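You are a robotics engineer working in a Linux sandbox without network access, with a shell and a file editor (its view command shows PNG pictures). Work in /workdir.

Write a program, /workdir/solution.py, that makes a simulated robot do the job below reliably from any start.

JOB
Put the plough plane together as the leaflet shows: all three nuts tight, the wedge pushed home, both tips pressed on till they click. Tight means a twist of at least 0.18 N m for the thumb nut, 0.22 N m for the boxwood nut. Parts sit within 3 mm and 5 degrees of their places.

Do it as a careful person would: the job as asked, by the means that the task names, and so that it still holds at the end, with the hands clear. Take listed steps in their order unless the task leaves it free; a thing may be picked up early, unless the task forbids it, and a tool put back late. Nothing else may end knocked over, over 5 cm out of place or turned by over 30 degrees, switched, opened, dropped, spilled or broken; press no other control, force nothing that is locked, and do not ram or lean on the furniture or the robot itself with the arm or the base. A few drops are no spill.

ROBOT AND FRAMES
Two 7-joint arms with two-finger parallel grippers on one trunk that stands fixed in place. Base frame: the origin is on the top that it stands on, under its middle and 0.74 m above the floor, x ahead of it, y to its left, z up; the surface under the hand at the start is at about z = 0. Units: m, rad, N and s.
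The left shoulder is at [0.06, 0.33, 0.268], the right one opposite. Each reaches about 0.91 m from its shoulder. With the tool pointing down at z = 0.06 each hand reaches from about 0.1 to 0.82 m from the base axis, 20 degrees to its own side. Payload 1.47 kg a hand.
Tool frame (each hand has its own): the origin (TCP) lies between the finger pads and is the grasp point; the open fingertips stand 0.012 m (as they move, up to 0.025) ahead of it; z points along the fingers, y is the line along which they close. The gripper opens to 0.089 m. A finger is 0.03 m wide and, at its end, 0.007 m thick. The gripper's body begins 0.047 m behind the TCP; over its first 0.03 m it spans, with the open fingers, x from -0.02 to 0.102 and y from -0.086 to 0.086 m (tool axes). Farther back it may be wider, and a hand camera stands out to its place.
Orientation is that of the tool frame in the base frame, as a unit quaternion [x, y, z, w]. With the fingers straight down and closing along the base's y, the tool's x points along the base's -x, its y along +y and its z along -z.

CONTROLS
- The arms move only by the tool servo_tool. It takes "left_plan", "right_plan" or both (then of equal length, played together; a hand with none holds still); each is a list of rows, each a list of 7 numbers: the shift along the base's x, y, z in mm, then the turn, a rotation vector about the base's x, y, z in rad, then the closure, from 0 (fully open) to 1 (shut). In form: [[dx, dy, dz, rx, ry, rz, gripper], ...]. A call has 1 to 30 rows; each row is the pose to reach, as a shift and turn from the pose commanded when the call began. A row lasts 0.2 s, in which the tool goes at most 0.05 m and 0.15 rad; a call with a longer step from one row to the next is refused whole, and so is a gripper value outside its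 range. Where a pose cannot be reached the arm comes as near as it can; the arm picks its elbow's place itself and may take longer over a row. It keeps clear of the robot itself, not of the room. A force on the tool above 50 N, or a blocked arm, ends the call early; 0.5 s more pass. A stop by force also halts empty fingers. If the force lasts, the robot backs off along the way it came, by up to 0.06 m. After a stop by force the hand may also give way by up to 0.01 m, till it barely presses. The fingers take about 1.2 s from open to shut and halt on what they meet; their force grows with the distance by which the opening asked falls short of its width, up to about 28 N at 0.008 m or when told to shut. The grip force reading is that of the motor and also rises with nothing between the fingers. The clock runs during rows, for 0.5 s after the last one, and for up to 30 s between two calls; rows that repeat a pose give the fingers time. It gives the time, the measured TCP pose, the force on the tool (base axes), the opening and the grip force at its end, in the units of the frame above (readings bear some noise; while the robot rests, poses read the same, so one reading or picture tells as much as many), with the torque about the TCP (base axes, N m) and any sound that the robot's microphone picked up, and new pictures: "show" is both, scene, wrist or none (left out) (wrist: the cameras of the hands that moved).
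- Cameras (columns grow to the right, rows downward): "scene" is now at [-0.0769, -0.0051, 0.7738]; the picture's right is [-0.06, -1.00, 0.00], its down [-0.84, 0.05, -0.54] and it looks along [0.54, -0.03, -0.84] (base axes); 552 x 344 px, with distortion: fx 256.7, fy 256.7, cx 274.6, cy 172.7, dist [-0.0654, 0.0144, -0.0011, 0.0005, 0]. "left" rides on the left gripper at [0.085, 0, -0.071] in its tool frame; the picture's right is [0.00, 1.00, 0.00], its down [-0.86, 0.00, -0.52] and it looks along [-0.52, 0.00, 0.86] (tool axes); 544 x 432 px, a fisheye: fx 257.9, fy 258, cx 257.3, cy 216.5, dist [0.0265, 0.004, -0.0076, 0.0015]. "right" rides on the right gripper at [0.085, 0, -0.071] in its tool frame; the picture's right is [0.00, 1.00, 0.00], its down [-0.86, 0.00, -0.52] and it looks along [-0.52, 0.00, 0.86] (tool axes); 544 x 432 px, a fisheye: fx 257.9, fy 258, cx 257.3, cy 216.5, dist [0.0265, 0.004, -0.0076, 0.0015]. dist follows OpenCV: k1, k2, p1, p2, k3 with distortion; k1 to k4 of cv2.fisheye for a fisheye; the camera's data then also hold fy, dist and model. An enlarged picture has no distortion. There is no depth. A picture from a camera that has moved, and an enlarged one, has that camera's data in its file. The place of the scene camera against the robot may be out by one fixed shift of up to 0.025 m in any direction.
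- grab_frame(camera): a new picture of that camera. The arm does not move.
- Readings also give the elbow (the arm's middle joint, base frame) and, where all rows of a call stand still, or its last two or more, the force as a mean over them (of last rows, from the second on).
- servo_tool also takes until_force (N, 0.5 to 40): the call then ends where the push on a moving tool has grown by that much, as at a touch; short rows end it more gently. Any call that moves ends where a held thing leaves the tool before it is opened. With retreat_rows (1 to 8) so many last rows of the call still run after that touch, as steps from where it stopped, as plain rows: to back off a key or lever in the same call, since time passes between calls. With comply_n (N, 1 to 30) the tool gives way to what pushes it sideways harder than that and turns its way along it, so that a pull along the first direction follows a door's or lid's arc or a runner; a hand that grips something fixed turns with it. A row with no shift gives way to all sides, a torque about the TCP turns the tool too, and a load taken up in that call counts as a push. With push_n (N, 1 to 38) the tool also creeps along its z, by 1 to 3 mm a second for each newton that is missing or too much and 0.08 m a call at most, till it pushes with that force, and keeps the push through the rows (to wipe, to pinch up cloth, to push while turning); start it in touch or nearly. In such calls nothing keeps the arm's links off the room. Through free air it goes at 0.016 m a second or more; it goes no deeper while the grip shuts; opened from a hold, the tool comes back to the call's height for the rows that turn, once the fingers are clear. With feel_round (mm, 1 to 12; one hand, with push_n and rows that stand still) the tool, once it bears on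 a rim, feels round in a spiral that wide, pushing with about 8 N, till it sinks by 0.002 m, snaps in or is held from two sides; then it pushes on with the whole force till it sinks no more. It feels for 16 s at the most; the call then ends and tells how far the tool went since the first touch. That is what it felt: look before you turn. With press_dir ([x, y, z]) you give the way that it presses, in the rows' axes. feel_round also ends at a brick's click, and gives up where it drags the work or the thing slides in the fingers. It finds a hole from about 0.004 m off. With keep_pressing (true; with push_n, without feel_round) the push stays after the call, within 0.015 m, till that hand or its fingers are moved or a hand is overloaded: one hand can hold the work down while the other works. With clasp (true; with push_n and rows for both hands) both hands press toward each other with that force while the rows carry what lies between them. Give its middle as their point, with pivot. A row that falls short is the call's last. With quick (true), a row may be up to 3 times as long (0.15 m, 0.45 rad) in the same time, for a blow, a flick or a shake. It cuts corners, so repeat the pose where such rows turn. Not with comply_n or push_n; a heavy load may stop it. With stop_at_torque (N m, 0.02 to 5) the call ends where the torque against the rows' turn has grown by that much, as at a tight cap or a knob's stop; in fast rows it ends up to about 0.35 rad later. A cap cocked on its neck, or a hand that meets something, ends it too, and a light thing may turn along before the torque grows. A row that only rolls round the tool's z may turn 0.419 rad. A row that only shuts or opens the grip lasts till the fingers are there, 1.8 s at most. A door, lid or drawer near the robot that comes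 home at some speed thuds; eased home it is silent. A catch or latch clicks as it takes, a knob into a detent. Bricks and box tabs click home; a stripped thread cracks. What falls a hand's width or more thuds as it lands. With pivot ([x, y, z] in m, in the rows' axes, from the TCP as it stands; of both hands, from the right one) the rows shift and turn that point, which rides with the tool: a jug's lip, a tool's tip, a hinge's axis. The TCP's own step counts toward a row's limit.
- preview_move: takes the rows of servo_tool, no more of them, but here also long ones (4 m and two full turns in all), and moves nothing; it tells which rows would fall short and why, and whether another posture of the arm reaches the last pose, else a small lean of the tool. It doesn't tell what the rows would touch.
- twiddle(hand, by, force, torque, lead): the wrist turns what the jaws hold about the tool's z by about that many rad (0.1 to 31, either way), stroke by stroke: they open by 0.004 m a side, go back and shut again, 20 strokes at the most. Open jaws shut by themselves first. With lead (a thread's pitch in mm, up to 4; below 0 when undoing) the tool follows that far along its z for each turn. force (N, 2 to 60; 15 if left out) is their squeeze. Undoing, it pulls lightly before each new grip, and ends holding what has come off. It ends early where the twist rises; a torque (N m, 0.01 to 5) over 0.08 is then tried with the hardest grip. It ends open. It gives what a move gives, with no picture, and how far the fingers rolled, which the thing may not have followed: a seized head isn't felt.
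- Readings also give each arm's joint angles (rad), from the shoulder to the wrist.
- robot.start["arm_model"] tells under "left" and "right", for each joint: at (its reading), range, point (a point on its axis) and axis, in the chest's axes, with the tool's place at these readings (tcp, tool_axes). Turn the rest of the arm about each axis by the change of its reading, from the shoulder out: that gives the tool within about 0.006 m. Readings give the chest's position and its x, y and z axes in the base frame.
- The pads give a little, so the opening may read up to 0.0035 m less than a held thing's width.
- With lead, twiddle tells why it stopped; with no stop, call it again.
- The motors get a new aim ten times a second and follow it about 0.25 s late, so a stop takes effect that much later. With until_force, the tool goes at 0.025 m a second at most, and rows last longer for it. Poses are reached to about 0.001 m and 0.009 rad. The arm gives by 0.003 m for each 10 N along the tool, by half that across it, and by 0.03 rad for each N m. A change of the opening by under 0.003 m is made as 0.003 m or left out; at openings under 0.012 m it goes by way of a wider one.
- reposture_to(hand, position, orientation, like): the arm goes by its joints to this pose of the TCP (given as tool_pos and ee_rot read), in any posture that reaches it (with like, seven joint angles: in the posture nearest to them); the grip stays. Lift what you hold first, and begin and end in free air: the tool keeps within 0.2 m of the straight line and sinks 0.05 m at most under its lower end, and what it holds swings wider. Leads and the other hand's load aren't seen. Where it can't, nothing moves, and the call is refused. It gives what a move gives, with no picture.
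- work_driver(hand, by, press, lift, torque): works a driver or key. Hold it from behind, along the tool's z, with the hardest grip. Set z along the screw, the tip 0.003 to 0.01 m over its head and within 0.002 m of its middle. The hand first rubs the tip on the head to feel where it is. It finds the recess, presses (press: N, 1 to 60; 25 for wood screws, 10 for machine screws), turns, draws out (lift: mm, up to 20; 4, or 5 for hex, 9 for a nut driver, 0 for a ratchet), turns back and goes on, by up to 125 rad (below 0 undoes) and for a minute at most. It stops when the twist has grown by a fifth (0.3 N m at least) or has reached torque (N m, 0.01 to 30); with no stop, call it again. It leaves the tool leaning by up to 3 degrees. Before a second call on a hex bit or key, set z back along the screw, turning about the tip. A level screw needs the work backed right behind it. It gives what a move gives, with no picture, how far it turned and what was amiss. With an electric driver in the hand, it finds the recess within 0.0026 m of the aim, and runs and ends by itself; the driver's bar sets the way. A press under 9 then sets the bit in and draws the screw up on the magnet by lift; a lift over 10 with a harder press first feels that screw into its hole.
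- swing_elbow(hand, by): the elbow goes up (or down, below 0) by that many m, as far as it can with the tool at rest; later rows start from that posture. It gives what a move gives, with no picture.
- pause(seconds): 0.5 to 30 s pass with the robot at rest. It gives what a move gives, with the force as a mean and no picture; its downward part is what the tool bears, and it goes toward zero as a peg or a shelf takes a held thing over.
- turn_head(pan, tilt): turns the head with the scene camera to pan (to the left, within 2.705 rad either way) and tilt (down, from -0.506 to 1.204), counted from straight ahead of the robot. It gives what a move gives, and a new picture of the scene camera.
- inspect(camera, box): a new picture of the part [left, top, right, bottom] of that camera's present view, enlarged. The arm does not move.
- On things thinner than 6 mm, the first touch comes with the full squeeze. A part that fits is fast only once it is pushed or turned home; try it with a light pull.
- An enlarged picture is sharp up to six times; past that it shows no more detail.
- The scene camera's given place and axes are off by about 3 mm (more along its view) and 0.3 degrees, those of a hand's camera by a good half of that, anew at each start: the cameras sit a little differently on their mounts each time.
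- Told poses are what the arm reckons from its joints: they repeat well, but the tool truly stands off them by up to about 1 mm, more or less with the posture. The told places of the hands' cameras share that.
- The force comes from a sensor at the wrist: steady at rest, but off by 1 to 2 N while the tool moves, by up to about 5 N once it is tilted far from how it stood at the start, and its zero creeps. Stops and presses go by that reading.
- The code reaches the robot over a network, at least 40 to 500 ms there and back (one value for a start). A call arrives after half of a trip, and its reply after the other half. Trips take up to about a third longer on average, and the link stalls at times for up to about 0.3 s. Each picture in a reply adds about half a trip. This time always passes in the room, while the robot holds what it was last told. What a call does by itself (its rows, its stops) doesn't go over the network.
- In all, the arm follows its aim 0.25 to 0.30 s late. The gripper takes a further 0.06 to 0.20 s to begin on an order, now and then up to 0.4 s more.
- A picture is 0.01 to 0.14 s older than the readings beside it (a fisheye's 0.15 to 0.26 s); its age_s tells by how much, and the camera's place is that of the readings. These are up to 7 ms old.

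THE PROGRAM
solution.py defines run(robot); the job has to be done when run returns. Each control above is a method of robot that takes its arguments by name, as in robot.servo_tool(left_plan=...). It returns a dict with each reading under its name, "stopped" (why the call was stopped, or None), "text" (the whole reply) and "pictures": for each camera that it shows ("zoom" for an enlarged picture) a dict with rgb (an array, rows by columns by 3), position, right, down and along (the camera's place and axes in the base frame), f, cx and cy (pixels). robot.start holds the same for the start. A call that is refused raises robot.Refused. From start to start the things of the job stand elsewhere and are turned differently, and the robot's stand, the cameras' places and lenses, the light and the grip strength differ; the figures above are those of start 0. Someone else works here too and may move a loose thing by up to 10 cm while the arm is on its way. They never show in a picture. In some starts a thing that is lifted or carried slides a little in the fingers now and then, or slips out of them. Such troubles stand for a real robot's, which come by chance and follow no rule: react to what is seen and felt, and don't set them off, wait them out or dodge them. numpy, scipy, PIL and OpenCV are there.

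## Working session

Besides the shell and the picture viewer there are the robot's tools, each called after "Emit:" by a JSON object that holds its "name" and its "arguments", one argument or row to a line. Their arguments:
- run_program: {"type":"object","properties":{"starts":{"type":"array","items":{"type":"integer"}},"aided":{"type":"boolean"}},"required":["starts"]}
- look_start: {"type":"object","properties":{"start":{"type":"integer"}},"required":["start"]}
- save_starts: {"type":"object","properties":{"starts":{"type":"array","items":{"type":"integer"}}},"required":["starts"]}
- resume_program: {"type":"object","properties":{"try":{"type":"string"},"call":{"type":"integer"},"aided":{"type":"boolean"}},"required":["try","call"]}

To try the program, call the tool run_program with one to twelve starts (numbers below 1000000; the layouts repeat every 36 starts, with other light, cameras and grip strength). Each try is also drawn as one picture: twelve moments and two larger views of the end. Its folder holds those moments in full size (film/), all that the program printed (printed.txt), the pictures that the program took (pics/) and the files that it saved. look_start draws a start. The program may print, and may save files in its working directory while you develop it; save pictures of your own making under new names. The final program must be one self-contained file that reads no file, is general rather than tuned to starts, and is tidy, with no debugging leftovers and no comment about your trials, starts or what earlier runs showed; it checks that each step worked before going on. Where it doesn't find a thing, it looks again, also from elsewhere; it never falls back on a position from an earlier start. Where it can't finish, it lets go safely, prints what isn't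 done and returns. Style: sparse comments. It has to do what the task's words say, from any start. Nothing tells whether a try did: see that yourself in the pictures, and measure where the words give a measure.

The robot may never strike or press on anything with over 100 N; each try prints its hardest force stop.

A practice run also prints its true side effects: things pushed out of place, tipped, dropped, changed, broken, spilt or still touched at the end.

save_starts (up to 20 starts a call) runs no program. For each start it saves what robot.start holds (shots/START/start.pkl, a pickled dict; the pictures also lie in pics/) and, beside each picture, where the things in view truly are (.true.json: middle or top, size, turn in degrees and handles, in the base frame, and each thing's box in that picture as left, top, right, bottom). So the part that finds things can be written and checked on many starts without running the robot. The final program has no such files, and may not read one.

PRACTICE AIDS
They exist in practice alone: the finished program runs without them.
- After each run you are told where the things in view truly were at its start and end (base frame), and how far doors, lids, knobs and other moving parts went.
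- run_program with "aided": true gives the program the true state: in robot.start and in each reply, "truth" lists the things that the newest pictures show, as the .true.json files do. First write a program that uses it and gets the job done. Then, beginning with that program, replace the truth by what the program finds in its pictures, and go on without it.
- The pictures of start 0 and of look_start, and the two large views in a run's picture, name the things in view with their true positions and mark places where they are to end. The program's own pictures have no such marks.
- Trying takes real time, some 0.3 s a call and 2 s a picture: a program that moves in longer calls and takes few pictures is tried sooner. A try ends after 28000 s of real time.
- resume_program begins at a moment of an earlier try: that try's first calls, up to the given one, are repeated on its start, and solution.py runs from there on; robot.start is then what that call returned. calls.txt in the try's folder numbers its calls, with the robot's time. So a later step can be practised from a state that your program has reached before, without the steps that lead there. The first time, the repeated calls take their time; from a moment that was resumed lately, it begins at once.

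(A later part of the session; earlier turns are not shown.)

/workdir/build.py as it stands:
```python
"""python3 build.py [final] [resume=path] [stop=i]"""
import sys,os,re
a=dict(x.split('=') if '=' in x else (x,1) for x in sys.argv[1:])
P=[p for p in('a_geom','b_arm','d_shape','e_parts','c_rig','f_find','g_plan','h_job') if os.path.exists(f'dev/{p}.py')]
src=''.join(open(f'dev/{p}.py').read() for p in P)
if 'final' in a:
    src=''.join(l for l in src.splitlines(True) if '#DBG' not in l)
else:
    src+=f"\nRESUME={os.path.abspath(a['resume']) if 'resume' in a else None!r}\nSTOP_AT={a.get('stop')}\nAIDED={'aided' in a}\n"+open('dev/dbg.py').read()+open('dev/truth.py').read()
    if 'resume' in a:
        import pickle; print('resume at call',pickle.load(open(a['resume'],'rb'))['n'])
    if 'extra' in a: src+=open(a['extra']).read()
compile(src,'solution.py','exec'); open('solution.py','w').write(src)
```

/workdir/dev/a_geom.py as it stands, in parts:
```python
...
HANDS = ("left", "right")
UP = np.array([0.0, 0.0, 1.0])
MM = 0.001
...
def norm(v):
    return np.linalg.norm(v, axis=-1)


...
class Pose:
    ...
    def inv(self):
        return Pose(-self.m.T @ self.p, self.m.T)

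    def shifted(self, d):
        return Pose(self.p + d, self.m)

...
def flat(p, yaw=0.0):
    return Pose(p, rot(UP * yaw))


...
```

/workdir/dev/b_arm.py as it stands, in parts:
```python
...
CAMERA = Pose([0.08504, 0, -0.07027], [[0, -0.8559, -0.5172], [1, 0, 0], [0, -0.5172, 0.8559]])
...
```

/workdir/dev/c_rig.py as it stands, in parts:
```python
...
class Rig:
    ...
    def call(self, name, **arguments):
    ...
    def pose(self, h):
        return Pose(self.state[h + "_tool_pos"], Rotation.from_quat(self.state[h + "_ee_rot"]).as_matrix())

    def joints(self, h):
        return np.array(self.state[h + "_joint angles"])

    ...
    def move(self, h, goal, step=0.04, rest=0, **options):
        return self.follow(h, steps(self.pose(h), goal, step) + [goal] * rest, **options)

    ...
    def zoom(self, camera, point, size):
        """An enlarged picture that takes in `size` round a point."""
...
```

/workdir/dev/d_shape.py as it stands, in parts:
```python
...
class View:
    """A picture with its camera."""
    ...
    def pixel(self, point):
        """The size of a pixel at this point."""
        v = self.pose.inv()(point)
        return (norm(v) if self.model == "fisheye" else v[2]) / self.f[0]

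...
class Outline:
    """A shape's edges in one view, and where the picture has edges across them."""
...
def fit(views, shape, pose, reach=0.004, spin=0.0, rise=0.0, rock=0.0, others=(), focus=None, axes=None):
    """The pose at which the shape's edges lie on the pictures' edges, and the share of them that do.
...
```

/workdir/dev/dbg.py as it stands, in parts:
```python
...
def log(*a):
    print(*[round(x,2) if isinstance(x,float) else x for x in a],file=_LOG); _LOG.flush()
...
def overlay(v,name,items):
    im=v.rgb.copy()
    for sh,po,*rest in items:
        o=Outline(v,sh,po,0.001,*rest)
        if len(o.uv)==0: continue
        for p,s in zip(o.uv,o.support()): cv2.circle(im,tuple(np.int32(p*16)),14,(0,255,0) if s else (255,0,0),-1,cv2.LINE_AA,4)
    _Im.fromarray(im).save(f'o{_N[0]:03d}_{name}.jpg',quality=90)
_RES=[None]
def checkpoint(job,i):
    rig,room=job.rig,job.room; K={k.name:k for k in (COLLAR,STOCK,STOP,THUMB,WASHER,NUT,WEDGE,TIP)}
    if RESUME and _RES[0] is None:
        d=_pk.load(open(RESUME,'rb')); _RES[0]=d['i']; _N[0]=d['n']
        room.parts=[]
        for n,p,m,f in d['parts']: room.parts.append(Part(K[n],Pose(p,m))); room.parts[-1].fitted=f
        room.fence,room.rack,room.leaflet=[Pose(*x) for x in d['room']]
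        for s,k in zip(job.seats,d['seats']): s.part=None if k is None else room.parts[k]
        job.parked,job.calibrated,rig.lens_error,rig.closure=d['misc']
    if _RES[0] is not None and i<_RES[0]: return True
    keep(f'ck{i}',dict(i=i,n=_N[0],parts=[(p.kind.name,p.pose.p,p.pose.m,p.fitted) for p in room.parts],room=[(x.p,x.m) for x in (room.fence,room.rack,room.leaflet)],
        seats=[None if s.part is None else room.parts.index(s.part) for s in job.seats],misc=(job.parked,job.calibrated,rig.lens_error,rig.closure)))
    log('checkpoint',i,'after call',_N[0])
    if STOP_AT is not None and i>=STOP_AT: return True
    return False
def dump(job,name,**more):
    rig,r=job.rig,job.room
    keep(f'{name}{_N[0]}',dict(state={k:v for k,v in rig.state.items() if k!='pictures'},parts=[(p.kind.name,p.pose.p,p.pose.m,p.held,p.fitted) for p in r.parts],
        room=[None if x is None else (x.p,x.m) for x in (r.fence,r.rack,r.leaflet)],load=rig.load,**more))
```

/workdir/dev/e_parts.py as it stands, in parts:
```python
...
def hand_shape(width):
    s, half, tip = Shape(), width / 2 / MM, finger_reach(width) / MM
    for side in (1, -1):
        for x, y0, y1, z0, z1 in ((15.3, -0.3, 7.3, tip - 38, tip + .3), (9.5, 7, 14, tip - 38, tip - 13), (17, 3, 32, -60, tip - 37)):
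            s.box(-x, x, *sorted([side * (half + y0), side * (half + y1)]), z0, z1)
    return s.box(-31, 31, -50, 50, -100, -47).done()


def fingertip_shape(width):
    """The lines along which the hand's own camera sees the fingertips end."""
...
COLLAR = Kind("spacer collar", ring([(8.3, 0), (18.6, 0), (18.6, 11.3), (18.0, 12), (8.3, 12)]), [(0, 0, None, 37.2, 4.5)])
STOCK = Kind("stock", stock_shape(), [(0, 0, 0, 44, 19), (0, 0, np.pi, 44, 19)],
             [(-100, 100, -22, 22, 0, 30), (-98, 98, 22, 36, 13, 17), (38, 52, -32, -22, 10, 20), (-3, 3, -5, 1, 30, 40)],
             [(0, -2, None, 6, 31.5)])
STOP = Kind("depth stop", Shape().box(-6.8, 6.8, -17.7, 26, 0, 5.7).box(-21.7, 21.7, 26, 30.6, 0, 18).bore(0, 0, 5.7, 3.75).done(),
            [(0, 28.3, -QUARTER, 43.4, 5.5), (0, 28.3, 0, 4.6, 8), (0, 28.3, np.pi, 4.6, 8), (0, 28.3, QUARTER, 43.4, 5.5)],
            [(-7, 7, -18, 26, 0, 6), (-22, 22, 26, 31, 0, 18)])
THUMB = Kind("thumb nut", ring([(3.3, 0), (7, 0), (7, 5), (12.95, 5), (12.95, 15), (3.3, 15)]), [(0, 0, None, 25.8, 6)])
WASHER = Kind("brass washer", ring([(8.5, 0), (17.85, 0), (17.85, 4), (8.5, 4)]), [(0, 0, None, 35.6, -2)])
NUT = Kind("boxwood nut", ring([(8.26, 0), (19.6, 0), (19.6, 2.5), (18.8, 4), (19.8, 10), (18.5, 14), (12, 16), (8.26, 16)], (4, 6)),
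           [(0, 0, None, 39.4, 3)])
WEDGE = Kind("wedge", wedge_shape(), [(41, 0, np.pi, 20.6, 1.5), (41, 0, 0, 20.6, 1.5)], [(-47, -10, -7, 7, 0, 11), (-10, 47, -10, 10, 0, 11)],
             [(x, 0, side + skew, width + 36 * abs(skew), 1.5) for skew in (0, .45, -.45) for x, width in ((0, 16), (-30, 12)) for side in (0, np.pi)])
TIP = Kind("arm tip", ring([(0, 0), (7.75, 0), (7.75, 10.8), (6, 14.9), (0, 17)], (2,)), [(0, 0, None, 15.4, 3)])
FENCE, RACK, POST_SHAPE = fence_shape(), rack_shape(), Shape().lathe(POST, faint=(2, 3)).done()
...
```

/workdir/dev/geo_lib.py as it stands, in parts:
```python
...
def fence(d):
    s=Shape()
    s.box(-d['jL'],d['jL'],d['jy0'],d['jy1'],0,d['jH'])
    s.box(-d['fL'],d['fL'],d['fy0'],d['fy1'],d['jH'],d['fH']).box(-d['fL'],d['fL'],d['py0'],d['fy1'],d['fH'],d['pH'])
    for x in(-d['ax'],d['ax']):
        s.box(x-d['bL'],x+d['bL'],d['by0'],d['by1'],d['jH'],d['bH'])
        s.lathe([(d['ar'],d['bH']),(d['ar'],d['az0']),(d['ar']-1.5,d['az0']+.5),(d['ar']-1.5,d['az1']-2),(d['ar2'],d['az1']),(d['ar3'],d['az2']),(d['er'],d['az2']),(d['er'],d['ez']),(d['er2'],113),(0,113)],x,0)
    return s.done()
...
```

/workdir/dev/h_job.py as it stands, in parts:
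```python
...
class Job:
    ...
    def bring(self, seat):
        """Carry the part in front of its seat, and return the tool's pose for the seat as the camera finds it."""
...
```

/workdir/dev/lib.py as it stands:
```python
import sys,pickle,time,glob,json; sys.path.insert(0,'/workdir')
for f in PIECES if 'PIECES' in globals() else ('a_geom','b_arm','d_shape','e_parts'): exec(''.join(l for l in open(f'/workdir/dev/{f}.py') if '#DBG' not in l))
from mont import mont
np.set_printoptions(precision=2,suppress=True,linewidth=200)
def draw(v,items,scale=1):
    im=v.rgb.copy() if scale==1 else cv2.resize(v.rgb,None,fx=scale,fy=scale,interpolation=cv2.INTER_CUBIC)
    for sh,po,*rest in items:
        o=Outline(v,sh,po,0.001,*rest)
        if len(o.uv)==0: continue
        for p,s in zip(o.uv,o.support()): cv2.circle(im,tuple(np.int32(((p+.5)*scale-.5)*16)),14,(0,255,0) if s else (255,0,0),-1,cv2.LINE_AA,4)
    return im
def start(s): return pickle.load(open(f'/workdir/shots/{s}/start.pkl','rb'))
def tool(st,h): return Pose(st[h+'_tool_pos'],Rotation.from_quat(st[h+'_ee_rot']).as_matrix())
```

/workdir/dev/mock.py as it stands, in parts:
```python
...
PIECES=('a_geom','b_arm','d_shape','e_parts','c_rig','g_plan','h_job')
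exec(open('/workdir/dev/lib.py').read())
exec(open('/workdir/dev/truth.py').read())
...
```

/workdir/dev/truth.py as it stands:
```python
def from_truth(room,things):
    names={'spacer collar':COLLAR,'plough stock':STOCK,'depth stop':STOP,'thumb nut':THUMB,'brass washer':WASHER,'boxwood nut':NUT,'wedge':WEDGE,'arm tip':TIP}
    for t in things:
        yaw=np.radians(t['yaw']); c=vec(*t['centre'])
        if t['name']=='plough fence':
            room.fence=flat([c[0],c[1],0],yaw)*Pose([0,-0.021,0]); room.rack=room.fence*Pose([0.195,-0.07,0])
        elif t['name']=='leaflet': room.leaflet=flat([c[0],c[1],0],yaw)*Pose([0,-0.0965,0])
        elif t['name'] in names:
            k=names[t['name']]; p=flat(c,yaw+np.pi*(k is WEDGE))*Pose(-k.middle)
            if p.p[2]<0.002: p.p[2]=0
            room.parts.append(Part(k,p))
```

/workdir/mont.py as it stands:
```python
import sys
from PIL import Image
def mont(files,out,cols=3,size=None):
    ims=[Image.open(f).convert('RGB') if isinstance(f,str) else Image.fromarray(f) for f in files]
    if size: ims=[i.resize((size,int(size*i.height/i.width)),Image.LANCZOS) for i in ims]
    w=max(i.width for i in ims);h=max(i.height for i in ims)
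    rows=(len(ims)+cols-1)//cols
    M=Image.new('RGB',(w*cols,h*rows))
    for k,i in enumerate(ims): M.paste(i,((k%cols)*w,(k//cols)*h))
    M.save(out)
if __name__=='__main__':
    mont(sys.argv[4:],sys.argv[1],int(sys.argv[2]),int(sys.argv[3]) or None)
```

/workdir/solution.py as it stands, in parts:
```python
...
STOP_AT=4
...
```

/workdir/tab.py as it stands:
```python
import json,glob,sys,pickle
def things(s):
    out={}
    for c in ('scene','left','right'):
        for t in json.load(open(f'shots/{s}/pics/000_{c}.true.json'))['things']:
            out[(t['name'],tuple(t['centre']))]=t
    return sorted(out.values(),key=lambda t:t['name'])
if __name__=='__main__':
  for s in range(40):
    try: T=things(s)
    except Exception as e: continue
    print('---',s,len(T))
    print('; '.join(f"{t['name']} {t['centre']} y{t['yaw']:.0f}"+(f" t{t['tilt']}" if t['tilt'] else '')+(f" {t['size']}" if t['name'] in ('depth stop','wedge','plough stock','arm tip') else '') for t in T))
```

```bash
cd /workdir && cut -c1-200 runs/016_start19/log.txt
```

```text
checkpoint 0 after call 0
== fit spacer collar [0.45 0.10 0.00] [(np.float64(0.0), 'left', 0), (np.float64(0.01), 'left', 0)]
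  #1 t5.5 r6 servo right_plan=22 p[0.4319,-0.3323,0.3463] F[0.0,-0.3,0.4] T[0.03,0.01,-0.02] w0.0888 g0.1
  #2 t7.2 r8 servo right_plan=4 p[0.4201,-0.3301,0.3581] F[0.1,-0.4,-0.2] T[0.05,0.02,0.0] w0.0888 g0.2
  #3 t12.6 r14 servo left_plan=22 p[0.4477,0.1006,0.0736] F[-0.1,-0.1,0.0] T[0.01,-0.02,0.0] w0.0888 g0.0
  #4 t13.7 r16 servo left_plan=1 p[0.4478,0.1006,0.0738] F[-0.1,0.1,0.1] T[-0.01,-0.02,0.0] w0.0888 g0.0
calib left [ 0.69  0.40 -1.66] 0.99
  #7 t17.0 r22 servo left_plan=1 p[0.4475,0.0996,0.0737] F[0.1,0.1,-0.1] T[-0.02,0.02,0.0] w0.0453 g0.0
look spacer collar [-0.63 -0.34 -0.00] 0.0 0.8
  #9 t20.5 r27 servo left_plan=6 until_force=6 p[0.4482,0.0994,0.0286] F[-0.1,-0.1,-0.2] T[0.01,-0.01,0.0] w0.0453 g0.0
  #10 t22.1 r30 servo left_plan=1 p[0.4484,0.0994,0.0289] F[0.0,-0.1,0.2] T[0.02,0.01,0.0] w0.038 g22.1
  #11 t24.8 r34 servo left_plan=8 p[0.5599,-0.0345,0.1651] F[0.0,0.0,-0.3] T[0.0,0.0,0.0] w0.038 g21.8
held [-1.03  0.03  1.91] 0.0 0.73 free [ 0.16  0.01 -0.13] [-0.09  0.40 -0.00]
target [-0.36 -0.56 -0.00] 0.75
lift 0.0
  #13 t26.9 r38 servo left_plan=2 p[0.5616,-0.0364,0.1494] F[-0.2,-0.5,0.1] T[0.06,-0.04,0.0] w0.038 g21.7
  #14 t31.2 r47 servo left_plan=17 until_force=18 p[0.5603,-0.0368,0.0675] F[-0.4,0.4,1.5] T[0.01,-0.03,0.01] w0.038 g22.2
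short by [-0.25 -0.75 -1.07]
  #15 t32.8 r49 servo left_plan=3 p[0.5603,-0.0367,0.0674] F[0.3,-0.2,1.2] T[0.01,-0.02,0.01] w0.038 g22.7
  #16 t34.1 r52 servo left_plan=1 p[0.56,-0.0362,0.0667] F[-0.2,0.1,0.7] T[0.02,0.01,0.0] w0.0455 g0.0
  #17 t35.6 r54 servo left_plan=3 p[0.5598,-0.0357,0.1496] F[0.0,-0.1,0.1] T[0.03,0.0,0.0] w0.0455 g0.0
look spacer collar [-0.67 -1.27  0.00] 0.0 0.72
checkpoint 1 after call 18
== fit spacer collar [ 0.60 -0.19  0.00] [(np.float64(0.29), 'left', 0.15), (np.float64(0.33), 'left', 0.15)]
  #19 t39.5 r60 servo left_plan=8 p[0.5934,-0.1835,0.0755] F[-0.7,0.1,-0.1] T[-0.01,-0.11,-0.01] w0.0455 g0.1
look spacer collar [-0.35 -0.65  0.00] -0.0 0.79
  #21 t43.0 r66 servo left_plan=7 until_force=6 p[0.5955,-0.1859,0.0302] F[-0.1,-0.1,0.3] T[0.01,-0.02,0.0] w0.0455 g0.1
  #22 t44.8 r68 servo left_plan=1 p[0.5956,-0.1859,0.0304] F[-0.1,0.4,0.3] T[-0.04,-0.01,0.0] w0.0373 g22.2
  #23 t47.6 r73 servo left_plan=9 p[0.4396,-0.0349,0.1679] F[-0.4,0.0,0.1] T[0.0,-0.05,0.01] w0.0373 g22.1
held [ 0.16 -0.03  0.86] -0.0 0.76 free [ 0.15 -0.03 -0.13] [0.40 0.41 0.06]
target [-0.34 -0.91 -0.00] 0.8
lift 0.0
  #25 t49.7 r78 servo left_plan=2 p[0.4392,-0.035,0.1502] F[-0.2,-0.2,0.1] T[0.02,-0.03,0.01] w0.0373 g21.9
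  #26 t54.0 r85 servo left_plan=17 until_force=18 p[0.4392,-0.0352,0.0682] F[-0.9,0.2,1.8] T[0.02,-0.02,0.0] w0.0373 g22.1
short by [ 0.35 -0.06 -1.25]
  #27 t55.6 r89 servo left_plan=3 p[0.4393,-0.0352,0.0682] F[-0.3,0.2,1.5] T[-0.02,0.01,0.0] w0.0373 g21.7
  #28 t56.9 r91 servo left_plan=1 p[0.4392,-0.0353,0.0674] F[-0.1,0.2,0.1] T[-0.02,-0.01,0.0] w0.0453 g0.1
  #29 t58.4 r93 servo left_plan=3 p[0.4387,-0.0346,0.1506] F[-0.3,0.3,0.3] T[-0.04,-0.04,0.01] w0.0453 g0.1
look spacer collar [-0.20 -0.77  0.00] -0.0 0.78
checkpoint 2 after call 30
== fit stock [0.73 0.02 0.00] [(np.float64(0.55), 'left', 0.15), (np.float64(0.81), 'left', 0.3)]
  #31 t62.4 r99 servo left_plan=10 p[0.7235,0.0197,0.0888] F[-0.9,0.2,-0.7] T[-0.05,-0.13,0.02] w0.0453 g0.1
  #32 t63.8 r101 servo left_plan=1 p[0.7238,0.0196,0.0884] F[-0.1,0.1,0.1] T[-0.01,-0.01,0.0] w0.0524 g0.1
look stock [ 0.26 -0.86 -0.00] -0.28 0.73
  #34 t67.3 r106 servo left_plan=6 until_force=6 p[0.7259,0.0157,0.0445] F[0.0,-0.1,0.2] T[0.01,0.0,0.0] w0.0524 g0.0
  #35 t69.4 r110 servo left_plan=1 p[0.7259,0.016,0.0446] F[0.1,-0.2,0.2] T[-0.16,-0.11,-0.03] w0.0439 g21.7
  #36 t73.2 r120 servo left_plan=14 p[0.4997,-0.033,0.1819] F[0.0,-0.3,-2.6] T[0.03,0.0,0.01] w0.0439 g22.1
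held [-1.65 -0.15  2.29] 0.05 0.84 free [ 0.08 -0.09 -0.04] [0.20 0.11 0.03]
target [0.00 0.00 0.00] 0.0
lift 0.0
  #38 t75.3 r126 servo left_plan=2 p[0.5005,-0.0335,0.1659] F[-0.2,0.0,-2.6] T[-0.01,-0.03,0.0] w0.0439 g22.1
  #39 t79.3 r137 servo left_plan=15 until_force=18 p[0.5007,-0.0333,0.095] F[-0.3,-0.2,-2.3] T[-0.01,-0.01,0.01] w0.0439 g21.7
short by [ 0.13 -0.15 -1.93]
  #40 t80.8 r140 servo left_plan=3 p[0.5007,-0.0334,0.0953] F[-0.4,-0.2,-2.3] T[0.01,-0.02,0.01] w0.0439 g22.2
  #41 t82.6 r144 servo left_plan=1 p[0.5008,-0.0333,0.0952] F[-0.4,-0.1,-0.2] T[0.0,-0.07,0.0] w0.0515 g0.0
  #42 t84.0 r145 servo left_plan=2 p[0.5004,-0.0331,0.1662] F[-0.4,-0.2,-0.3] T[0.04,-0.06,0.0] w0.0515 g0.1
look stock [ 1.02  0.20 -0.00] -0.14 0.73
checkpoint 3 after call 43
== fit depth stop [0.15 0.12 0.00] [(np.float64(0.83), 'left', 0), (np.float64(1.01), 'right', -0.25)]
  #44 t88.1 r151 servo left_plan=11 p[0.1403,0.0987,0.0767] F[0.3,-0.1,0.2] T[0.01,0.04,-0.01] w0.0515 g0.1
  #45 t89.8 r153 servo left_plan=1 p[0.1403,0.0987,0.0766] F[-0.1,-0.3,0.1] T[0.04,-0.01,-0.01] w0.0129 g0.0
look depth stop [-0.21  0.32 -0.00] 0.05 0.79
  #47 t93.3 r158 servo left_plan=7 until_force=6 p[0.1384,0.0977,0.0331] F[0.2,0.1,0.2] T[-0.01,0.02,0.0] w0.0129 g0.1
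  #48 t94.9 r161 servo left_plan=1 p[0.1384,0.0982,0.0329] F[0.0,-0.4,-0.1] T[0.02,0.01,0.0] w0.0048 g20.3
  #49 t98.6 r169 servo left_plan=13 p[0.5009,-0.0588,0.1463] F[0.2,0.3,-1.1] T[-0.05,0.03,0.0] w0.0048 g20.5
held [-0.04 -0.09  1.91] 0.05 0.91 free [-0.01  0.02  0.09] [-0.17  0.50 -0.00]
target [ 0.69 -0.16 -0.00] 0.67
lift 0.0
  #51 t100.8 r175 servo left_plan=2 p[0.5009,-0.0603,0.1302] F[0.0,0.0,-0.6] T[-0.02,-0.01,0.0] w0.0048 g20.6
  #52 t102.7 r179 servo left_plan=5 until_force=18 p[0.5005,-0.0591,0.1101] F[-0.2,0.3,-0.5] T[-0.03,0.07,0.01] w0.0048 g20.6
short by [-0.18  0.46 -1.40]
  #53 t104.2 r182 servo left_plan=3 p[0.5005,-0.0592,0.1101] F[-0.8,0.3,-0.9] T[0.0,0.06,0.02] w0.0048 g20.4
  #54 t106.1 r186 servo left_plan=1 p[0.5005,-0.0592,0.11] F[0.2,-0.1,0.0] T[0.02,0.03,-0.01] w0.0129 g0.0
  #55 t107.3 r187 servo left_plan=1 p[0.5009,-0.0597,0.1301] F[-0.1,0.0,0.1] T[0.01,-0.02,-0.01] w0.0129 g0.0
look depth stop [ 1.14  0.06 -0.00] -0.12 0.75
checkpoint 4 after call 56
checkpoint 5 after call 56
checkpoint 6 after call 56
checkpoint 7 after call 56
checkpoint 8 after call 56
checkpoint 9 after call 56
checkpoint 10 after call 56
checkpoint 11 after call 56
```

```bash
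cd /workdir && cat > /tmp/x1.py <<'E'

def _seatings(self, grasp, seat, _old=Job.seatings):
    out=_old(self,grasp,seat)
    if seat.kind is THUMB:
        out=[(c,x) for c,x in out if abs(self.room.fence.m[:,0]@x.m[:,1])>0.97]
    return out
Job.seatings=_seatings
def screw_on(self,seat):
    rig,h=self.rig,self.grasp.hand
    goal=self.bring(seat)
    rig.move(h,goal.shifted(UP*(seat.depth+0.004)),0.01)
    rig.move(h,goal,0.002,until_force=4)
    rig.move(h,rig.pose(h),rest=2)
    log('above goal',(rig.pose(h).p-goal.p)/MM)
    rig.zoom(h,self.room.fence(seat.pose.p)+UP*0.01,0.07)
    log('j',rig.joints(h))
    for k in range(2):
        r=rig.call('twiddle',hand=h,by=6.28,lead=1.0,torque=0.25)
        log('j',rig.joints(h), 'above goal',(rig.pose(h).p-goal.p)/MM, [k for k in r if not k.startswith(('left','right'))])
        v=rig.zoom(h,self.room.fence(seat.pose.p)+UP*0.01,0.07)
        po,s=fit([v],THUMB.shape,flat(self.room.fence(seat.pose.p)+UP*0.004),0.004,rise=0.004)
        log('nut',(po.p-self.room.fence(seat.pose.p))/MM,s); overlay(v,'nut',[(THUMB.shape,po)])
    raise SystemExit
Job.screw_on=screw_on
def run(robot):
    try: Job(robot).run()
    except SystemExit: pass
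E
python3 build.py stop=5 resume=runs/016_start19/ck4.pkl extra=/tmp/x1.py; tail -3 runs/016_start19/calls.txt
```

```text
resume at call 56
54 106.1 s servo_tool
55 107.3 s servo_tool
56 107.8 s inspect
```

Emit:
{"name": "resume_program", "arguments": {
  "try": "016_start19",
  "call": 56,
  "aided": true
}}

```text
start 19: the program crashed; ended at 113 s after 2 calls; force stops 0; side effects: none; picture: runs/017_start19/film.png
truly, at the start (base frame, m): plough stock middle [0.724, 0.016, 0.02], turned 119.0 degrees; wedge middle [0.701, -0.189, 0.006], turned -59.0 degrees; depth stop middle [0.149, 0.118, 0.009], turned 153.0 degrees; spacer collar middle [0.596, -0.186, 0.006], turned -88.0 degrees; brass washer middle [0.305, 0.035, 0.019], turned -180.0 degrees; spacer collar middle [0.448, 0.1, 0.006], turned 91.0 degrees; brass washer middle [0.25, 0.035, 0.019], turned 180.0 degrees; thumb nut middle [0.263, -0.162, 0.008], turned 12.0 degrees; boxwood nut middle [0.363, -0.195, 0.008], turned 126.0 degrees; arm tip middle [0.272, -0.093, 0.009], turned -116.0 degrees; boxwood nut middle [0.377, 0.048, 0.008], turned 18.0 degrees; arm tip middle [0.457, -0.145, 0.009], turned -22.0 degrees; leaflet middle [0.459, -0.373, 0.133], turned 180.0 degrees; plough fence middle [0.5, -0.056, 0.061], turned 180.0 degrees
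truly, at the end (base frame, m): plough stock middle [0.501, -0.035, 0.07], turned 180.0 degrees; wedge middle [0.701, -0.189, 0.006], turned -59.0 degrees; depth stop middle [0.501, -0.037, 0.086], turned 180.0 degrees; spacer collar middle [0.441, -0.035, 0.044], turned -90.0 degrees; brass washer middle [0.305, 0.035, 0.019], turned -180.0 degrees; spacer collar middle [0.561, -0.035, 0.044], turned 90.0 degrees; brass washer middle [0.25, 0.035, 0.019], turned 180.0 degrees; thumb nut middle [0.263, -0.162, 0.008], turned 12.0 degrees; boxwood nut middle [0.363, -0.195, 0.008], turned 126.0 degrees; arm tip middle [0.272, -0.093, 0.009], turned -116.0 degrees; boxwood nut middle [0.377, 0.048, 0.008], turned 18.0 degrees; arm tip middle [0.457, -0.145, 0.009], turned -22.0 degrees; plough fence middle [0.501, -0.056, 0.061], turned 180.0 degrees; leaflet middle [0.459, -0.373, 0.133], turned 180.0 degrees
Traceback (most recent call last):
  File "solution.py", line 1255, in run
    try: Job(robot).run()
         ~~~~~~~~~~~~~~^^
  File "solution.py", line 1152, in run
    self.fit_part(seat)
    ~~~~~~~~~~~~~^^^^^^
  File "solution.py", line 1142, in fit_part
    self.take(part, [g for _, g in options])
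    ~~~~~~~~~^^^^^^^^^^^^^^^^^^^^^^^^^^^^^^^
  File "solution.py", line 1020, in take
    self.close_look(h, part)
    ~~~~~~~~~~~~~~~^^^^^^^^^
  File "solution.py", line 984, in close_look
    view = self.rig.zoom(h, part.middle, 2 * kind.radius + 2 * reach + 0.016)
  File "solution.py", line 701, in zoom
    lens = self.lens[camera]
           ~~~~~~~~~^^^^^^^^
KeyError: 'left'
```

```bash
cd /workdir && python3 - <<'E'
p='dev/dbg.py'; s=open(p).read()
s=s.replace("        job.parked,job.calibrated,rig.lens_error,rig.closure=d['misc']\n","""        job.parked,job.calibrated,rig.lens_error,rig.closure=d['misc']
        rig.lens={}
        for n,(shape,p,m,f,c,model,dist) in d['lens'].items():
            rig.lens[n]=View(dict(rgb=np.zeros(shape,np.uint8),position=p,right=m[:,0],down=m[:,1],along=m[:,2],f=f[0],fy=f[1],cx=c[0],cy=c[1],model=model,dist=dist))
""")
s=s.replace("misc=(job.parked","lens={n:(v.rgb.shape,v.pose.p,v.pose.m,v.f,v.centre,v.model,v.dist) for n,v in rig.lens.items()},misc=(job.parked")
s=s.replace("    if _RES[0] is not None and i<_RES[0]: return True\n","    if _RES[0] is not None and i<_RES[0]: return True\n    if STOP_AT is not None and i>STOP_AT: return True\n")
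open(p,'w').write(s)
exec(open('dev/lib.py').read())
d=pickle.load(open('runs/016_start19/ck4.pkl','rb'))
L={n:View(p) for n,p in start(19)['pictures'].items()}
d['lens']={n:(v.rgb.shape,v.pose.p,v.pose.m,v.f,v.centre,v.model,v.dist) for n,v in L.items()}
pickle.dump(d,open('runs/016_start19/ck4.pkl','wb'))
E
python3 build.py stop=5 resume=runs/016_start19/ck4.pkl extra=/tmp/x1.py
```

```text
resume at call 56
```

Emit:
{"name": "resume_program", "arguments": {
  "try": "016_start19",
  "call": 56,
  "aided": true
}}

```text
start 19: the program ran to its end; ended at 186 s after 15 calls; force stops 0; side effects: none; picture: runs/018_start19/film.png
truly, at the start (base frame, m): plough stock middle [0.724, 0.016, 0.02], turned 119.0 degrees; wedge middle [0.701, -0.189, 0.006], turned -59.0 degrees; depth stop middle [0.149, 0.118, 0.009], turned 153.0 degrees; spacer collar middle [0.596, -0.186, 0.006], turned -88.0 degrees; brass washer middle [0.305, 0.035, 0.019], turned -180.0 degrees; spacer collar middle [0.448, 0.1, 0.006], turned 91.0 degrees; brass washer middle [0.25, 0.035, 0.019], turned 180.0 degrees; thumb nut middle [0.263, -0.162, 0.008], turned 12.0 degrees; boxwood nut middle [0.363, -0.195, 0.008], turned 126.0 degrees; arm tip middle [0.272, -0.093, 0.009], turned -116.0 degrees; boxwood nut middle [0.377, 0.048, 0.008], turned 18.0 degrees; arm tip middle [0.457, -0.145, 0.009], turned -22.0 degrees; leaflet middle [0.459, -0.373, 0.133], turned 180.0 degrees; plough fence middle [0.5, -0.056, 0.061], turned 180.0 degrees
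truly, at the end (base frame, m): plough stock middle [0.5, -0.035, 0.07], turned 180.0 degrees; wedge middle [0.701, -0.189, 0.006], turned -59.0 degrees; depth stop middle [0.5, -0.037, 0.086], turned -180.0 degrees; brass washer middle [0.305, 0.035, 0.019], turned -180.0 degrees; brass washer middle [0.25, 0.035, 0.019], turned 180.0 degrees; thumb nut middle [0.5, -0.03, 0.094], turned -15.0 degrees; boxwood nut middle [0.363, -0.195, 0.008], turned 126.0 degrees; arm tip middle [0.272, -0.093, 0.009], turned -116.0 degrees; boxwood nut middle [0.377, 0.048, 0.008], turned 18.0 degrees; arm tip middle [0.457, -0.145, 0.009], turned -22.0 degrees; plough fence middle [0.5, -0.056, 0.061], turned 180.0 degrees; leaflet middle [0.459, -0.373, 0.133], turned 180.0 degrees
```

```bash
cd /workdir && cut -c1-600 $(ls -d runs/* | tail -1)/log.txt
```

```text
checkpoint 4 after call 56
== fit thumb nut [ 0.26 -0.16  0.00] [(np.float64(0.09), 'left', 0), (np.float64(0.1), 'left', 0)]
  #57 t111.3 r6 servo left_plan=11 p[0.2632,-0.1627,0.076] F[0.3,-0.1,-0.2] T[0.01,0.03,0.0] w0.0129 g0.1
  #58 t112.8 r7 servo left_plan=1 p[0.2636,-0.1625,0.076] F[0.2,0.1,0.0] T[-0.03,0.01,0.0] w0.034 g0.1
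look thumb nut [-0.54 -0.27 -0.00] 0.0 0.61
  #60 t116.3 r13 servo left_plan=6 until_force=6 p[0.2627,-0.1629,0.0313] F[0.2,-0.2,-0.1] T[0.02,0.02,0.0] w0.034 g0.0
  #61 t117.8 r15 servo left_plan=1 p[0.2625,-0.1628,0.0313] F[0.1,-0.2,0.2] T[0.01,0.02,0.0] w0.026 g21.9
  #62 t120.8 r20 servo left_plan=10 p[0.5012,-0.0313,0.1467] F[0.6,-0.5,0.1] T[0.04,0.06,-0.01] w0.026 g21.7
held [-1.15  0.37  1.41] 0.0 0.59 free [-0.53  0.06  0.41] [-0.30 -0.65 -0.00]
target [ 0.22 -0.11 -0.00] 0.59
  #64 t123.0 r26 servo left_plan=2 p[0.5014,-0.0323,0.126] F[0.0,0.0,-0.3] T[-0.02,-0.01,0.0] w0.026 g21.7
  #65 t125.1 r31 servo left_plan=6 until_force=4 p[0.5008,-0.0324,0.1203] F[0.0,0.3,0.3] T[-0.01,0.03,0.0] w0.026 g21.2 stopped in row 6 (left hand): the force on the tool changed by as much as was asked; the commanded pose now lies on the row's line, as far along as the tool got
  #66 t126.6 r35 servo left_plan=3 p[0.5008,-0.0324,0.1203] F[0.2,0.2,0.0] T[-0.01,0.03,0.01] w0.026 g21.6
above goal [ 0.20 -0.13  5.32]
j [ 0.70  0.45 -0.02  1.76  0.01  0.93 -0.89]
  #68 t155.5 r112 twidd by=6.28 lead=1.0 torque=0.25 p[0.4997,-0.0319,0.1202] F[0.1,-0.2,-0.4] T[0.03,0.02,0.0] w0.0384 g0.0 fingers rolled: 6.283 strokes: 4
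j [ 0.45  0.46  0.29  1.77 -0.17  0.94 -0.77] above goal [-0.90  0.37  5.22] ['stopped', 'text', 'time_s', 'chest position', 'chest axes', 'head pan, tilt', 'fingers rolled', 'strokes', 'truth', 'pictures']
nut [-0.76  0.60  3.91] 0.65
  #70 t185.3 r184 twidd by=6.28 lead=1.0 torque=0.25 p[0.4992,-0.0313,0.1201] F[0.3,-0.1,-0.1] T[0.01,0.04,0.0] w0.0389 g0.0 fingers rolled: 6.283 strokes: 4
j [ 0.40  0.46  0.33  1.78 -0.20  0.93 -0.75] above goal [-1.40  0.97  5.12] ['stopped', 'text', 'time_s', 'chest position', 'chest axes', 'head pan, tilt', 'fingers rolled', 'strokes', 'truth', 'pictures']
nut [-0.95  1.01  2.76] 0.66
```

```bash
cd /workdir && cat >> dev/lib.py <<'E'
def loadv(f,err=True):
    d=pickle.load(open(f,'rb')); d['rgb']=cv2.imdecode(d['rgb'],1); v=View(d); K={k.name:k for k in (COLLAR,STOCK,STOP,THUMB,WASHER,NUT,WEDGE,TIP)}
    if 'tool' in d:
        t=Pose(*d['tool'][:2]); t=t.shifted(v.pose.p-t(CAMERA.p)); v.tool=t
        if err: v.pose=v.pose.shifted(t.m@d['lens_error'])
        v.blockers=[(hand_shape(d['tool'][2]),t)]; v.width=d['tool'][2]
    v.parts=[(K[n],Pose(p,m),held,fitted) for n,p,m,held,fitted in d['parts']]; v.room=[None if x is None else Pose(*x) for x in d['room']]
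    return v
E
cat > /tmp/a1.py <<'E'
exec(open('/workdir/dev/lib.py').read())
for f in sorted(glob.glob('runs/016_start19/v*.pkl')):
    v=loadv(f); out=[]
    things=[(k.name,k.shape,p,k.round) for k,p,held,_ in v.parts]+[('fence',FENCE,v.room[0],False)]
    for n,sh,p,rd in things:
        others=[(s,q) for _,s,q,_ in things if q is not p]
        o=Outline(v,sh,p,0.002,others)
        if len(o.uv)<60: continue
        po,s=fit([v],sh,p,0.003,0 if rd else 0.02,rise=0.003,others=others)
        out.append(f'{n} n{len(o.uv)} {(po.p-p.p)/MM} s{s:.2f}')
    print(f[-8:],v.rgb.shape[:2],f'px{v.pixel(v.tool.p)/MM:.2f}',' | '.join(out))
E
python3 /tmp/a1.py
```

```text
v005.pkl (544, 544) px0.13 
v006.pkl (544, 544) px0.13 brass washer n68 [-0.67  1.03 -2.51] s0.98 | boxwood nut n325 [ 0.63  1.06 -1.33] s0.74 | fence n60 [ 0.64  1.66 -1.12] s0.98
v008.pkl (544, 544) px0.09 spacer collar n475 [-0.75 -0.27 -0.21] s0.81
v012.pkl (544, 544) px0.15 spacer collar n430 [-1.6   0.93 -1.65] s0.73 | boxwood nut n179 [ 1.65 -1.52  0.98] s0.84 | fence n708 [-1.55  0.08 -2.57] s0.77
v018.pkl (544, 544) px0.06 spacer collar n373 [-0.52 -1.35  0.43] s0.72 | fence n400 [-0.74 -0.64  0.3 ] s0.65
v020.pkl (544, 544) px0.08 spacer collar n478 [-0.08 -0.91  0.77] s0.79
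v024.pkl (544, 544) px0.14 spacer collar n447 [-0.31  0.26 -1.  ] s0.75 | brass washer n71 [-0.77  0.05 -1.34] s0.81 | fence n753 [-1.22  0.29 -2.54] s0.67
v030.pkl (544, 544) px0.06 spacer collar n373 [ 0.1  -1.05  1.41] s0.73 | fence n435 [ 0.02 -2.73 -0.13] s0.71
v033.pkl (544, 544) px0.44 stock n431 [-0.4   0.06 -2.49] s0.88 | fence n332 [-1.43  0.21 -2.36] s0.84
v037.pkl (544, 544) px0.30 stock n513 [-1.64  0.87 -2.98] s0.84 | brass washer n75 [ 0.5  -0.17 -0.73] s0.69 | boxwood nut n104 [-0.07  0.78 -0.08] s0.88 | arm tip n63 [1.74 2.23 3.36] s0.76
v043.pkl (544, 544) px0.30 stock n489 [-0.45  0.   -3.08] s0.88 | brass washer n74 [-0.02 -0.24 -1.19] s0.77 | brass washer n94 [-0.87 -0.13 -1.9 ] s0.73 | boxwood nut n72 [ 0.04  0.43 -0.45] s0.83 | arm tip n64 [1.69 1.51 2.46] s0.64 | fence n520 [-1.03 -0.35 -3.31] s0.85
v046.pkl (544, 544) px0.13 depth stop n391 [-1.13  0.85 -1.88] s0.91
v050.pkl (544, 544) px0.20 stock n507 [-1.74 -0.06 -2.41] s0.86 | depth stop n254 [-1.86  0.17 -2.71] s0.81 | boxwood nut n187 [ 0.53 -1.2  -0.36] s0.84 | fence n394 [-0.54 -0.18 -1.61] s0.94
v056.pkl (544, 544) px0.13 stock n791 [-1.85 -0.18 -2.83] s0.74 | depth stop n307 [-0.18  0.06 -1.96] s0.87 | boxwood nut n251 [ 0.86 -1.55 -0.13] s0.90 | fence n83 [ 0.18 -0.06 -0.11] s0.93
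```

```bash
cd /workdir && ls runs/009_start33 runs/011_start28 runs/006_start30 | tr '\n' ' ' | cut -c1-1500; echo; sed -n 1,40p dev/geo_lib.py; python3 - <<'E'
import pickle,glob
d=pickle.load(open('runs/016_start19/v033.pkl','rb')); print({k:v for k,v in d.items() if k not in('rgb','parts','room')})
E
```

```text
runs/006_start30: calls.txt collar.pkl collar.png f_a.pkl f_a.png f_a2.pkl f_a2.png f_b.pkl f_b.png f_top.pkl f_top.png film film.png nut.pkl nut.png nut_top.pkl nut_top.png pics printed.txt s_a.pkl s_a.png s_a2.pkl s_a2.png s_b.pkl s_b.png s_c.pkl s_c.png s_c2.pkl s_c2.png s_top.pkl s_top.png solution.py tip.pkl tip.png w_a.pkl w_a.png w_top.pkl w_top.png  runs/009_start33: calls.txt d_a.pkl d_a.png d_b.pkl d_b.png film film.png g_a.pkl g_a.png log.txt m_a.pkl m_a.png m_b.pkl m_b.png pics printed.txt s_a.pkl s_a.png s_b.pkl s_b.png s_c.pkl s_c.png s_d.pkl s_d.png s_e.pkl s_e.png solution.py t_a.pkl t_a.png t_b.pkl t_b.png w_b.pkl w_b.png w_c.pkl w_c.png w_d.pkl w_d.png  runs/011_start28: arm_-160.pkl arm_-160.png arm_-90.pkl arm_-90.png arm_0.pkl arm_0.png arm_90.pkl arm_90.png calls.txt fence_-90.pkl fence_-90.png fence_0.pkl fence_0.png fence_90.pkl fence_90.png fi_a.pkl fi_a.png fi_b.pkl fi_b.png fi_c.pkl fi_c.png fi_d.pkl fi_d.png fi_e.pkl fi_e.png film film.png log.txt nut_-160.pkl nut_-160.png nut_-70.pkl nut_-70.png nut_60.pkl nut_60.png pics printed.txt solution.py thumb_-160.pkl thumb_-160.png thumb_-70.pkl thumb_-70.png thumb_60.pkl thumb_60.png tip_-160.pkl tip_-160.png tip_-70.pkl tip_-70.png tip_60.pkl tip_60.png wash_-160.pkl wash_-160.png wash_-70.pkl wash_-70.png wash_60.pkl wash_60.png wedge_-160.pkl wedge_-160.png wedge_-70.pkl wedge_-70.png wedge_60.pkl wedge_60.png 

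import sys,pickle,time; sys.path.insert(0,'.')
for f in('a_geom','b_arm','d_shape'): exec(open(f'dev/{f}.py').read())
from mont import mont
np.set_printoptions(precision=2,suppress=True,linewidth=200)
def L(r,n): return View(pickle.load(open(f'runs/{r}/{n}.pkl','rb')))
def draw(v,items,scale=1):
    im=v.rgb.copy() if scale==1 else cv2.resize(v.rgb,None,fx=scale,fy=scale,interpolation=cv2.INTER_CUBIC)
    for sh,po,*rest in items:
        o=Outline(v,sh,po,0.001,*rest)
        if len(o.uv)==0: continue
        for p,s in zip(o.uv,o.support()): cv2.circle(im,tuple(np.int32(((p+.5)*scale-.5)*16)),14,(0,255,0) if s else (255,0,0),-1,cv2.LINE_AA,4)
    return im
START={}
def joint(groups,dims,free,widths=(0.002,0.0015,0.001,0.0007,0.0005,0.0003,0.0003),dimprior=2.0):
    """groups: dict(build, pose, views, cam(key), yaw free). Fits poses (x,y,yaw), dims, mounts."""
    cams=sorted({g['cam'] for g in groups}); mount={c:START.get(c,Pose()) for c in cams}
    n=3*len(groups)+6*len(cams)+len(free)+1
    for W in widths:
        O,J=[],[]
        for gi,g in enumerate(groups):
            sh=g['build'](dims); var={}
            for k in free:
                s2=g['build']({**dims,k:dims[k]+0.01})
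                if s2.edges.shape==sh.edges.shape and np.abs(s2.edges[:,:2]-sh.edges[:,:2]).max()>0: var[k]=s2
            for v in g['views']:
                v.pose=v.told*mount[g['cam']]
                o=Outline(v,sh,g['pose'],3*W+0.001)
                if len(o.points)==0: continue
                j=np.zeros((len(o.points),n)); j[:,3*gi:3*gi+3]=o.jacobian(g['pose'].p)[:,[0,1,5]]
                c0=3*len(groups)+6*cams.index(g['cam'])
                j[:,c0:c0+6]=-o.jacobian(v.pose.p)@np.kron(np.eye(2),v.pose.m)
                idx,t=o.picked
                if not g.get('fixed'): j[:,n-len(free)-1]=o.pull[:,2]
                for k,s2 in var.items():
                    d=(s2.edges-sh.edges)[idx]; d=(d[:,0]*(1-t[:,None])+d[:,1]*t[:,None])@g['pose'].m.T/0.01
                    j[:,n-len(free)+free.index(k)]=(d*o.pull).sum(1)
                # a small shift of each view by itself
                o.loose=0.00005 if g.get('fixed') else 0.0003;O.append(o);J.append(j)
        m=len(O); J=[np.c_[j,np.zeros((len(j),3*m))] for j in J]
        for i,(o,j) in enumerate(zip(O,J)): j[:,n+3*i:n+3*i+3]=o.pull
{'position': array([ 0.759 , -0.0441,  0.1712]), 'right': array([-0.8741, -0.4857, -0.0032]), 'down': array([-0.4505,  0.8083,  0.3791]), 'along': array([-0.1816,  0.3328, -0.9254]), 'f': 242.3, 'cx': 266.8, 'cy': 247.4, 'age_s': 0.208, 'camera': 'left', 'tool': (array([0.7238, 0.0196, 0.0884]), array([[ 4.78911961e-01, -8.74597846e-01,  7.56435220e-02],
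       [-8.64145083e-01, -4.84848394e-01, -1.34815842e-01],
       [ 1.54585285e-01, -8.02058550e-04, -9.87979122e-01]]), 0.0524), 'lens_error': array([ 0.00069169,  0.00039679, -0.00166287])}
```

```bash
cd /workdir && cat > /tmp/a2.py <<'E'
exec(open('/workdir/dev/lib.py').read())
exec(open('/workdir/dev/truth.py').read())
from tab import things
class R: parts=[]
for run,s,names in (('011_start28',28,'fence_0 fence_90 fence_-90 arm_0 arm_90 arm_-90 arm_-160 nut_60 nut_-70 nut_-160 wedge_60 wedge_-70 wash_60 wash_-70 thumb_60 thumb_-70 tip_60 tip_-70'),('006_start30',30,'f_a f_a2 f_b f_top s_a s_a2 s_b s_c s_top collar nut w_a')):
    room=R(); room.parts=[]; from_truth(room,things(s)); st=start(s); err={}
    for h in HANDS:
        v=View(st['pictures'][h]); t=tool(st,h); t=t.shifted(v.pose.p-t(CAMERA.p))
        seen,sup=fit([v],fingertip_shape(st[h+'_grip_width']),t,0.006,rise=0.002,axes=t.m@CAMERA.m); err[h]=-t.inv()(seen.p); print(s,h,err[h]/MM,sup)
    for n in names.split():
        d=pickle.load(open(f'runs/{run}/{n}.pkl','rb')); v=View(d)
        ks=[k for k in d if k not in('rgb','position','right','down','along','f','cx','cy','age_s')]
        out=[]
        for sh,p,nm,rd in [(FENCE,room.fence,'fence',0)]+[(q.kind.shape,q.pose,q.kind.name,q.kind.round) for q in room.parts]:
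            o=Outline(v,sh,p,0.002)
            if len(o.uv)<200: continue
            po,sp=fit([v],sh,p,0.005,0 if rd else 0.02,rise=0.003); out.append(f'{nm} n{len(o.uv)} cam{v.pose.m.T@(po.p-p.p)/MM} z{(po.p-p.p)[2]/MM:.2f} s{sp:.2f} d{norm(po.p-v.pose.p):.3f}')
        print(n,ks,f'f{v.f[0]:.0f}',' | '.join(out))
E
python3 /tmp/a2.py; grep -n "hand\|left\|right" runs/011_start28/log.txt | head -5 | cut -c1-150; head -3 runs/006_start30/calls.txt
```

```text
28 left [ 0.3   1.01 -1.13] 1.0
28 right [0.15 0.63 0.45] 0.9852941176470589
fence_0 ['tool'] f408 fence n1126 cam[-1.5  -1.22  3.47] z-3.60 s0.83 d0.278
fence_90 ['tool'] f412 fence n1449 cam[ 0.12 -0.48  3.41] z-3.17 s0.81 d0.273
fence_-90 ['tool'] f409 fence n1468 cam[-1.8  -0.79  3.02] z-3.00 s0.74 d0.282 | stock n468 cam[-3.05 -0.48  3.59] z-3.32 s0.46 d0.400
arm_0 ['tool'] f1339 fence n785 cam[-0.12 -1.26  2.65] z-2.92 s0.82 d0.240
arm_90 ['tool'] f1354 fence n940 cam[-0.25 -0.61  2.3 ] z-2.28 s0.77 d0.267
arm_-90 ['tool'] f1336 fence n558 cam[-1.52 -0.59  3.28] z-3.11 s0.81 d0.268 | wedge n229 cam[ -0.29  -4.37 -13.01] z8.93 s0.81 d0.331
arm_-160 ['tool'] f1354 fence n937 cam[-1.4   0.37  2.34] z-1.82 s0.75 d0.290
nut_60 ['tool'] f1503 boxwood nut n514 cam[ 0.14 -0.2   2.82] z-2.52 s0.74 d0.179
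nut_-70 ['tool'] f1505 boxwood nut n514 cam[-1.16 -1.36  1.4 ] z-1.90 s0.68 d0.178
nut_-160 ['tool'] f1485 boxwood nut n508 cam[-1.23  0.37  2.75] z-2.17 s0.74 d0.178
wedge_60 ['tool'] f777 wedge n480 cam[ 0.31 -0.49  1.66] z-1.67 s0.85 d0.176
wedge_-70 ['tool'] f771 wedge n399 cam[-1.21 -0.52  2.41] z-2.33 s0.87 d0.176
wash_60 ['tool'] f1634 brass washer n288 cam[ 0.28 -0.82  1.95] z-2.09 s0.90 d0.173
wash_-70 ['tool'] f1634 brass washer n288 cam[-1.74 -0.6   2.8 ] z-2.71 s0.91 d0.174
thumb_60 ['tool'] f1810 
thumb_-70 ['tool'] f1810 
tip_60 ['tool'] f1810 
tip_-70 ['tool'] f1787 
30 left [-0.8   0.14  0.15] 1.0
30 right [-1.54  1.22  0.81] 1.0
f_a [] f410 fence n1201 cam[ 0.39 -1.49  1.35] z-1.88 s0.78 d0.305 | spacer collar n214 cam[ 0.31  1.88 -3.17] z3.13 s0.92 d0.260
f_a2 [] f1603 fence n828 cam[ 0.19 -1.42  2.32] z-2.28 s0.70 d0.306 | depth stop n341 cam[-0.   -0.84  1.01] z-1.20 s0.77 d0.429
f_b [] f628 fence n1198 cam[-0.19 -0.94  4.59] z-2.30 s0.61 d0.324
f_top [] f399 fence n1037 cam[-0.25 -3.36  0.71] z-2.24 s0.79 d0.334
s_a [] f335 fence n590 cam[ 1.05 -2.4   1.99] z-3.06 s0.70 d0.414 | stock n732 cam[ 0.27 -2.58 -0.55] z-2.01 s0.88 d0.217
s_a2 [] f1082 boxwood nut n367 cam[ 0.16 -0.3   1.28] z-0.58 s0.31 d0.299 | stock n1064 cam[ 0.64 -2.45  0.33] z-2.47 s0.78 d0.214
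s_b [] f783 boxwood nut n232 cam[ 1.48 -1.02 -2.07] z-0.13 s0.94 d0.281 | stock n1300 cam[ 0.63 -1.72  1.3 ] z-2.09 s0.79 d0.227
s_c [] f413 fence n584 cam[-0.82 -1.58  2.48] z-2.44 s0.87 d0.439 | stock n772 cam[ 0.39 -1.33  1.13] z-1.67 s0.85 d0.256
s_top [] f329 fence n230 cam[ 1.32 -2.08  4.28] z-4.76 s0.82 d0.340 | stock n559 cam[-0.1  -2.62  0.53] z-1.61 s0.92 d0.221
collar [] f1465 spacer collar n418 cam[-0.46 -0.65 -1.99] z0.17 s0.79 d0.182
nut [] f1467 boxwood nut n500 cam[ 1.08 -1.59 -2.15] z-0.85 s0.76 d0.184
w_a [] f516 
1:  #1 t1.0 servo_tool {'right_plan': 1} p[0.4286, -0.1756, 0.2955] F[0.0, 0.1, 0.0] T[-0.01, -0.01, 0.0] w0.0888 g0.0
2:  #2 t4.3 reposture_to {'hand': 'right', 'position': [0.35, -0.22, 0.35], 'like': [-0.298, -0.654, 0.45, 2.197, 0.268, 1.55, -0.437], 'orientation':
3:  #3 t5.1 servo_tool {'right_plan': 1} p[0.3493, -0.2192, 0.3498] F[0.1, -0.2, 0.2] T[0.03, 0.01, 0.0] w0.0888 g0.1
4:  #4 t10.2 servo_tool {'left_plan': 22} p[0.4066, 0.2498, 0.1037] F[0.2, -0.1, 0.2] T[0.01, 0.05, 0.0] w0.0888 g0.1
5:  #5 t11.6 servo_tool {'left_plan': 4} p[0.3994, 0.27, 0.0792] F[-0.1, 0.1, 0.2] T[-0.02, -0.01, 0.0] w0.0888 g0.0
1 2.0 s servo_tool
2 2.8 s servo_tool
3 4.1 s servo_tool
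```

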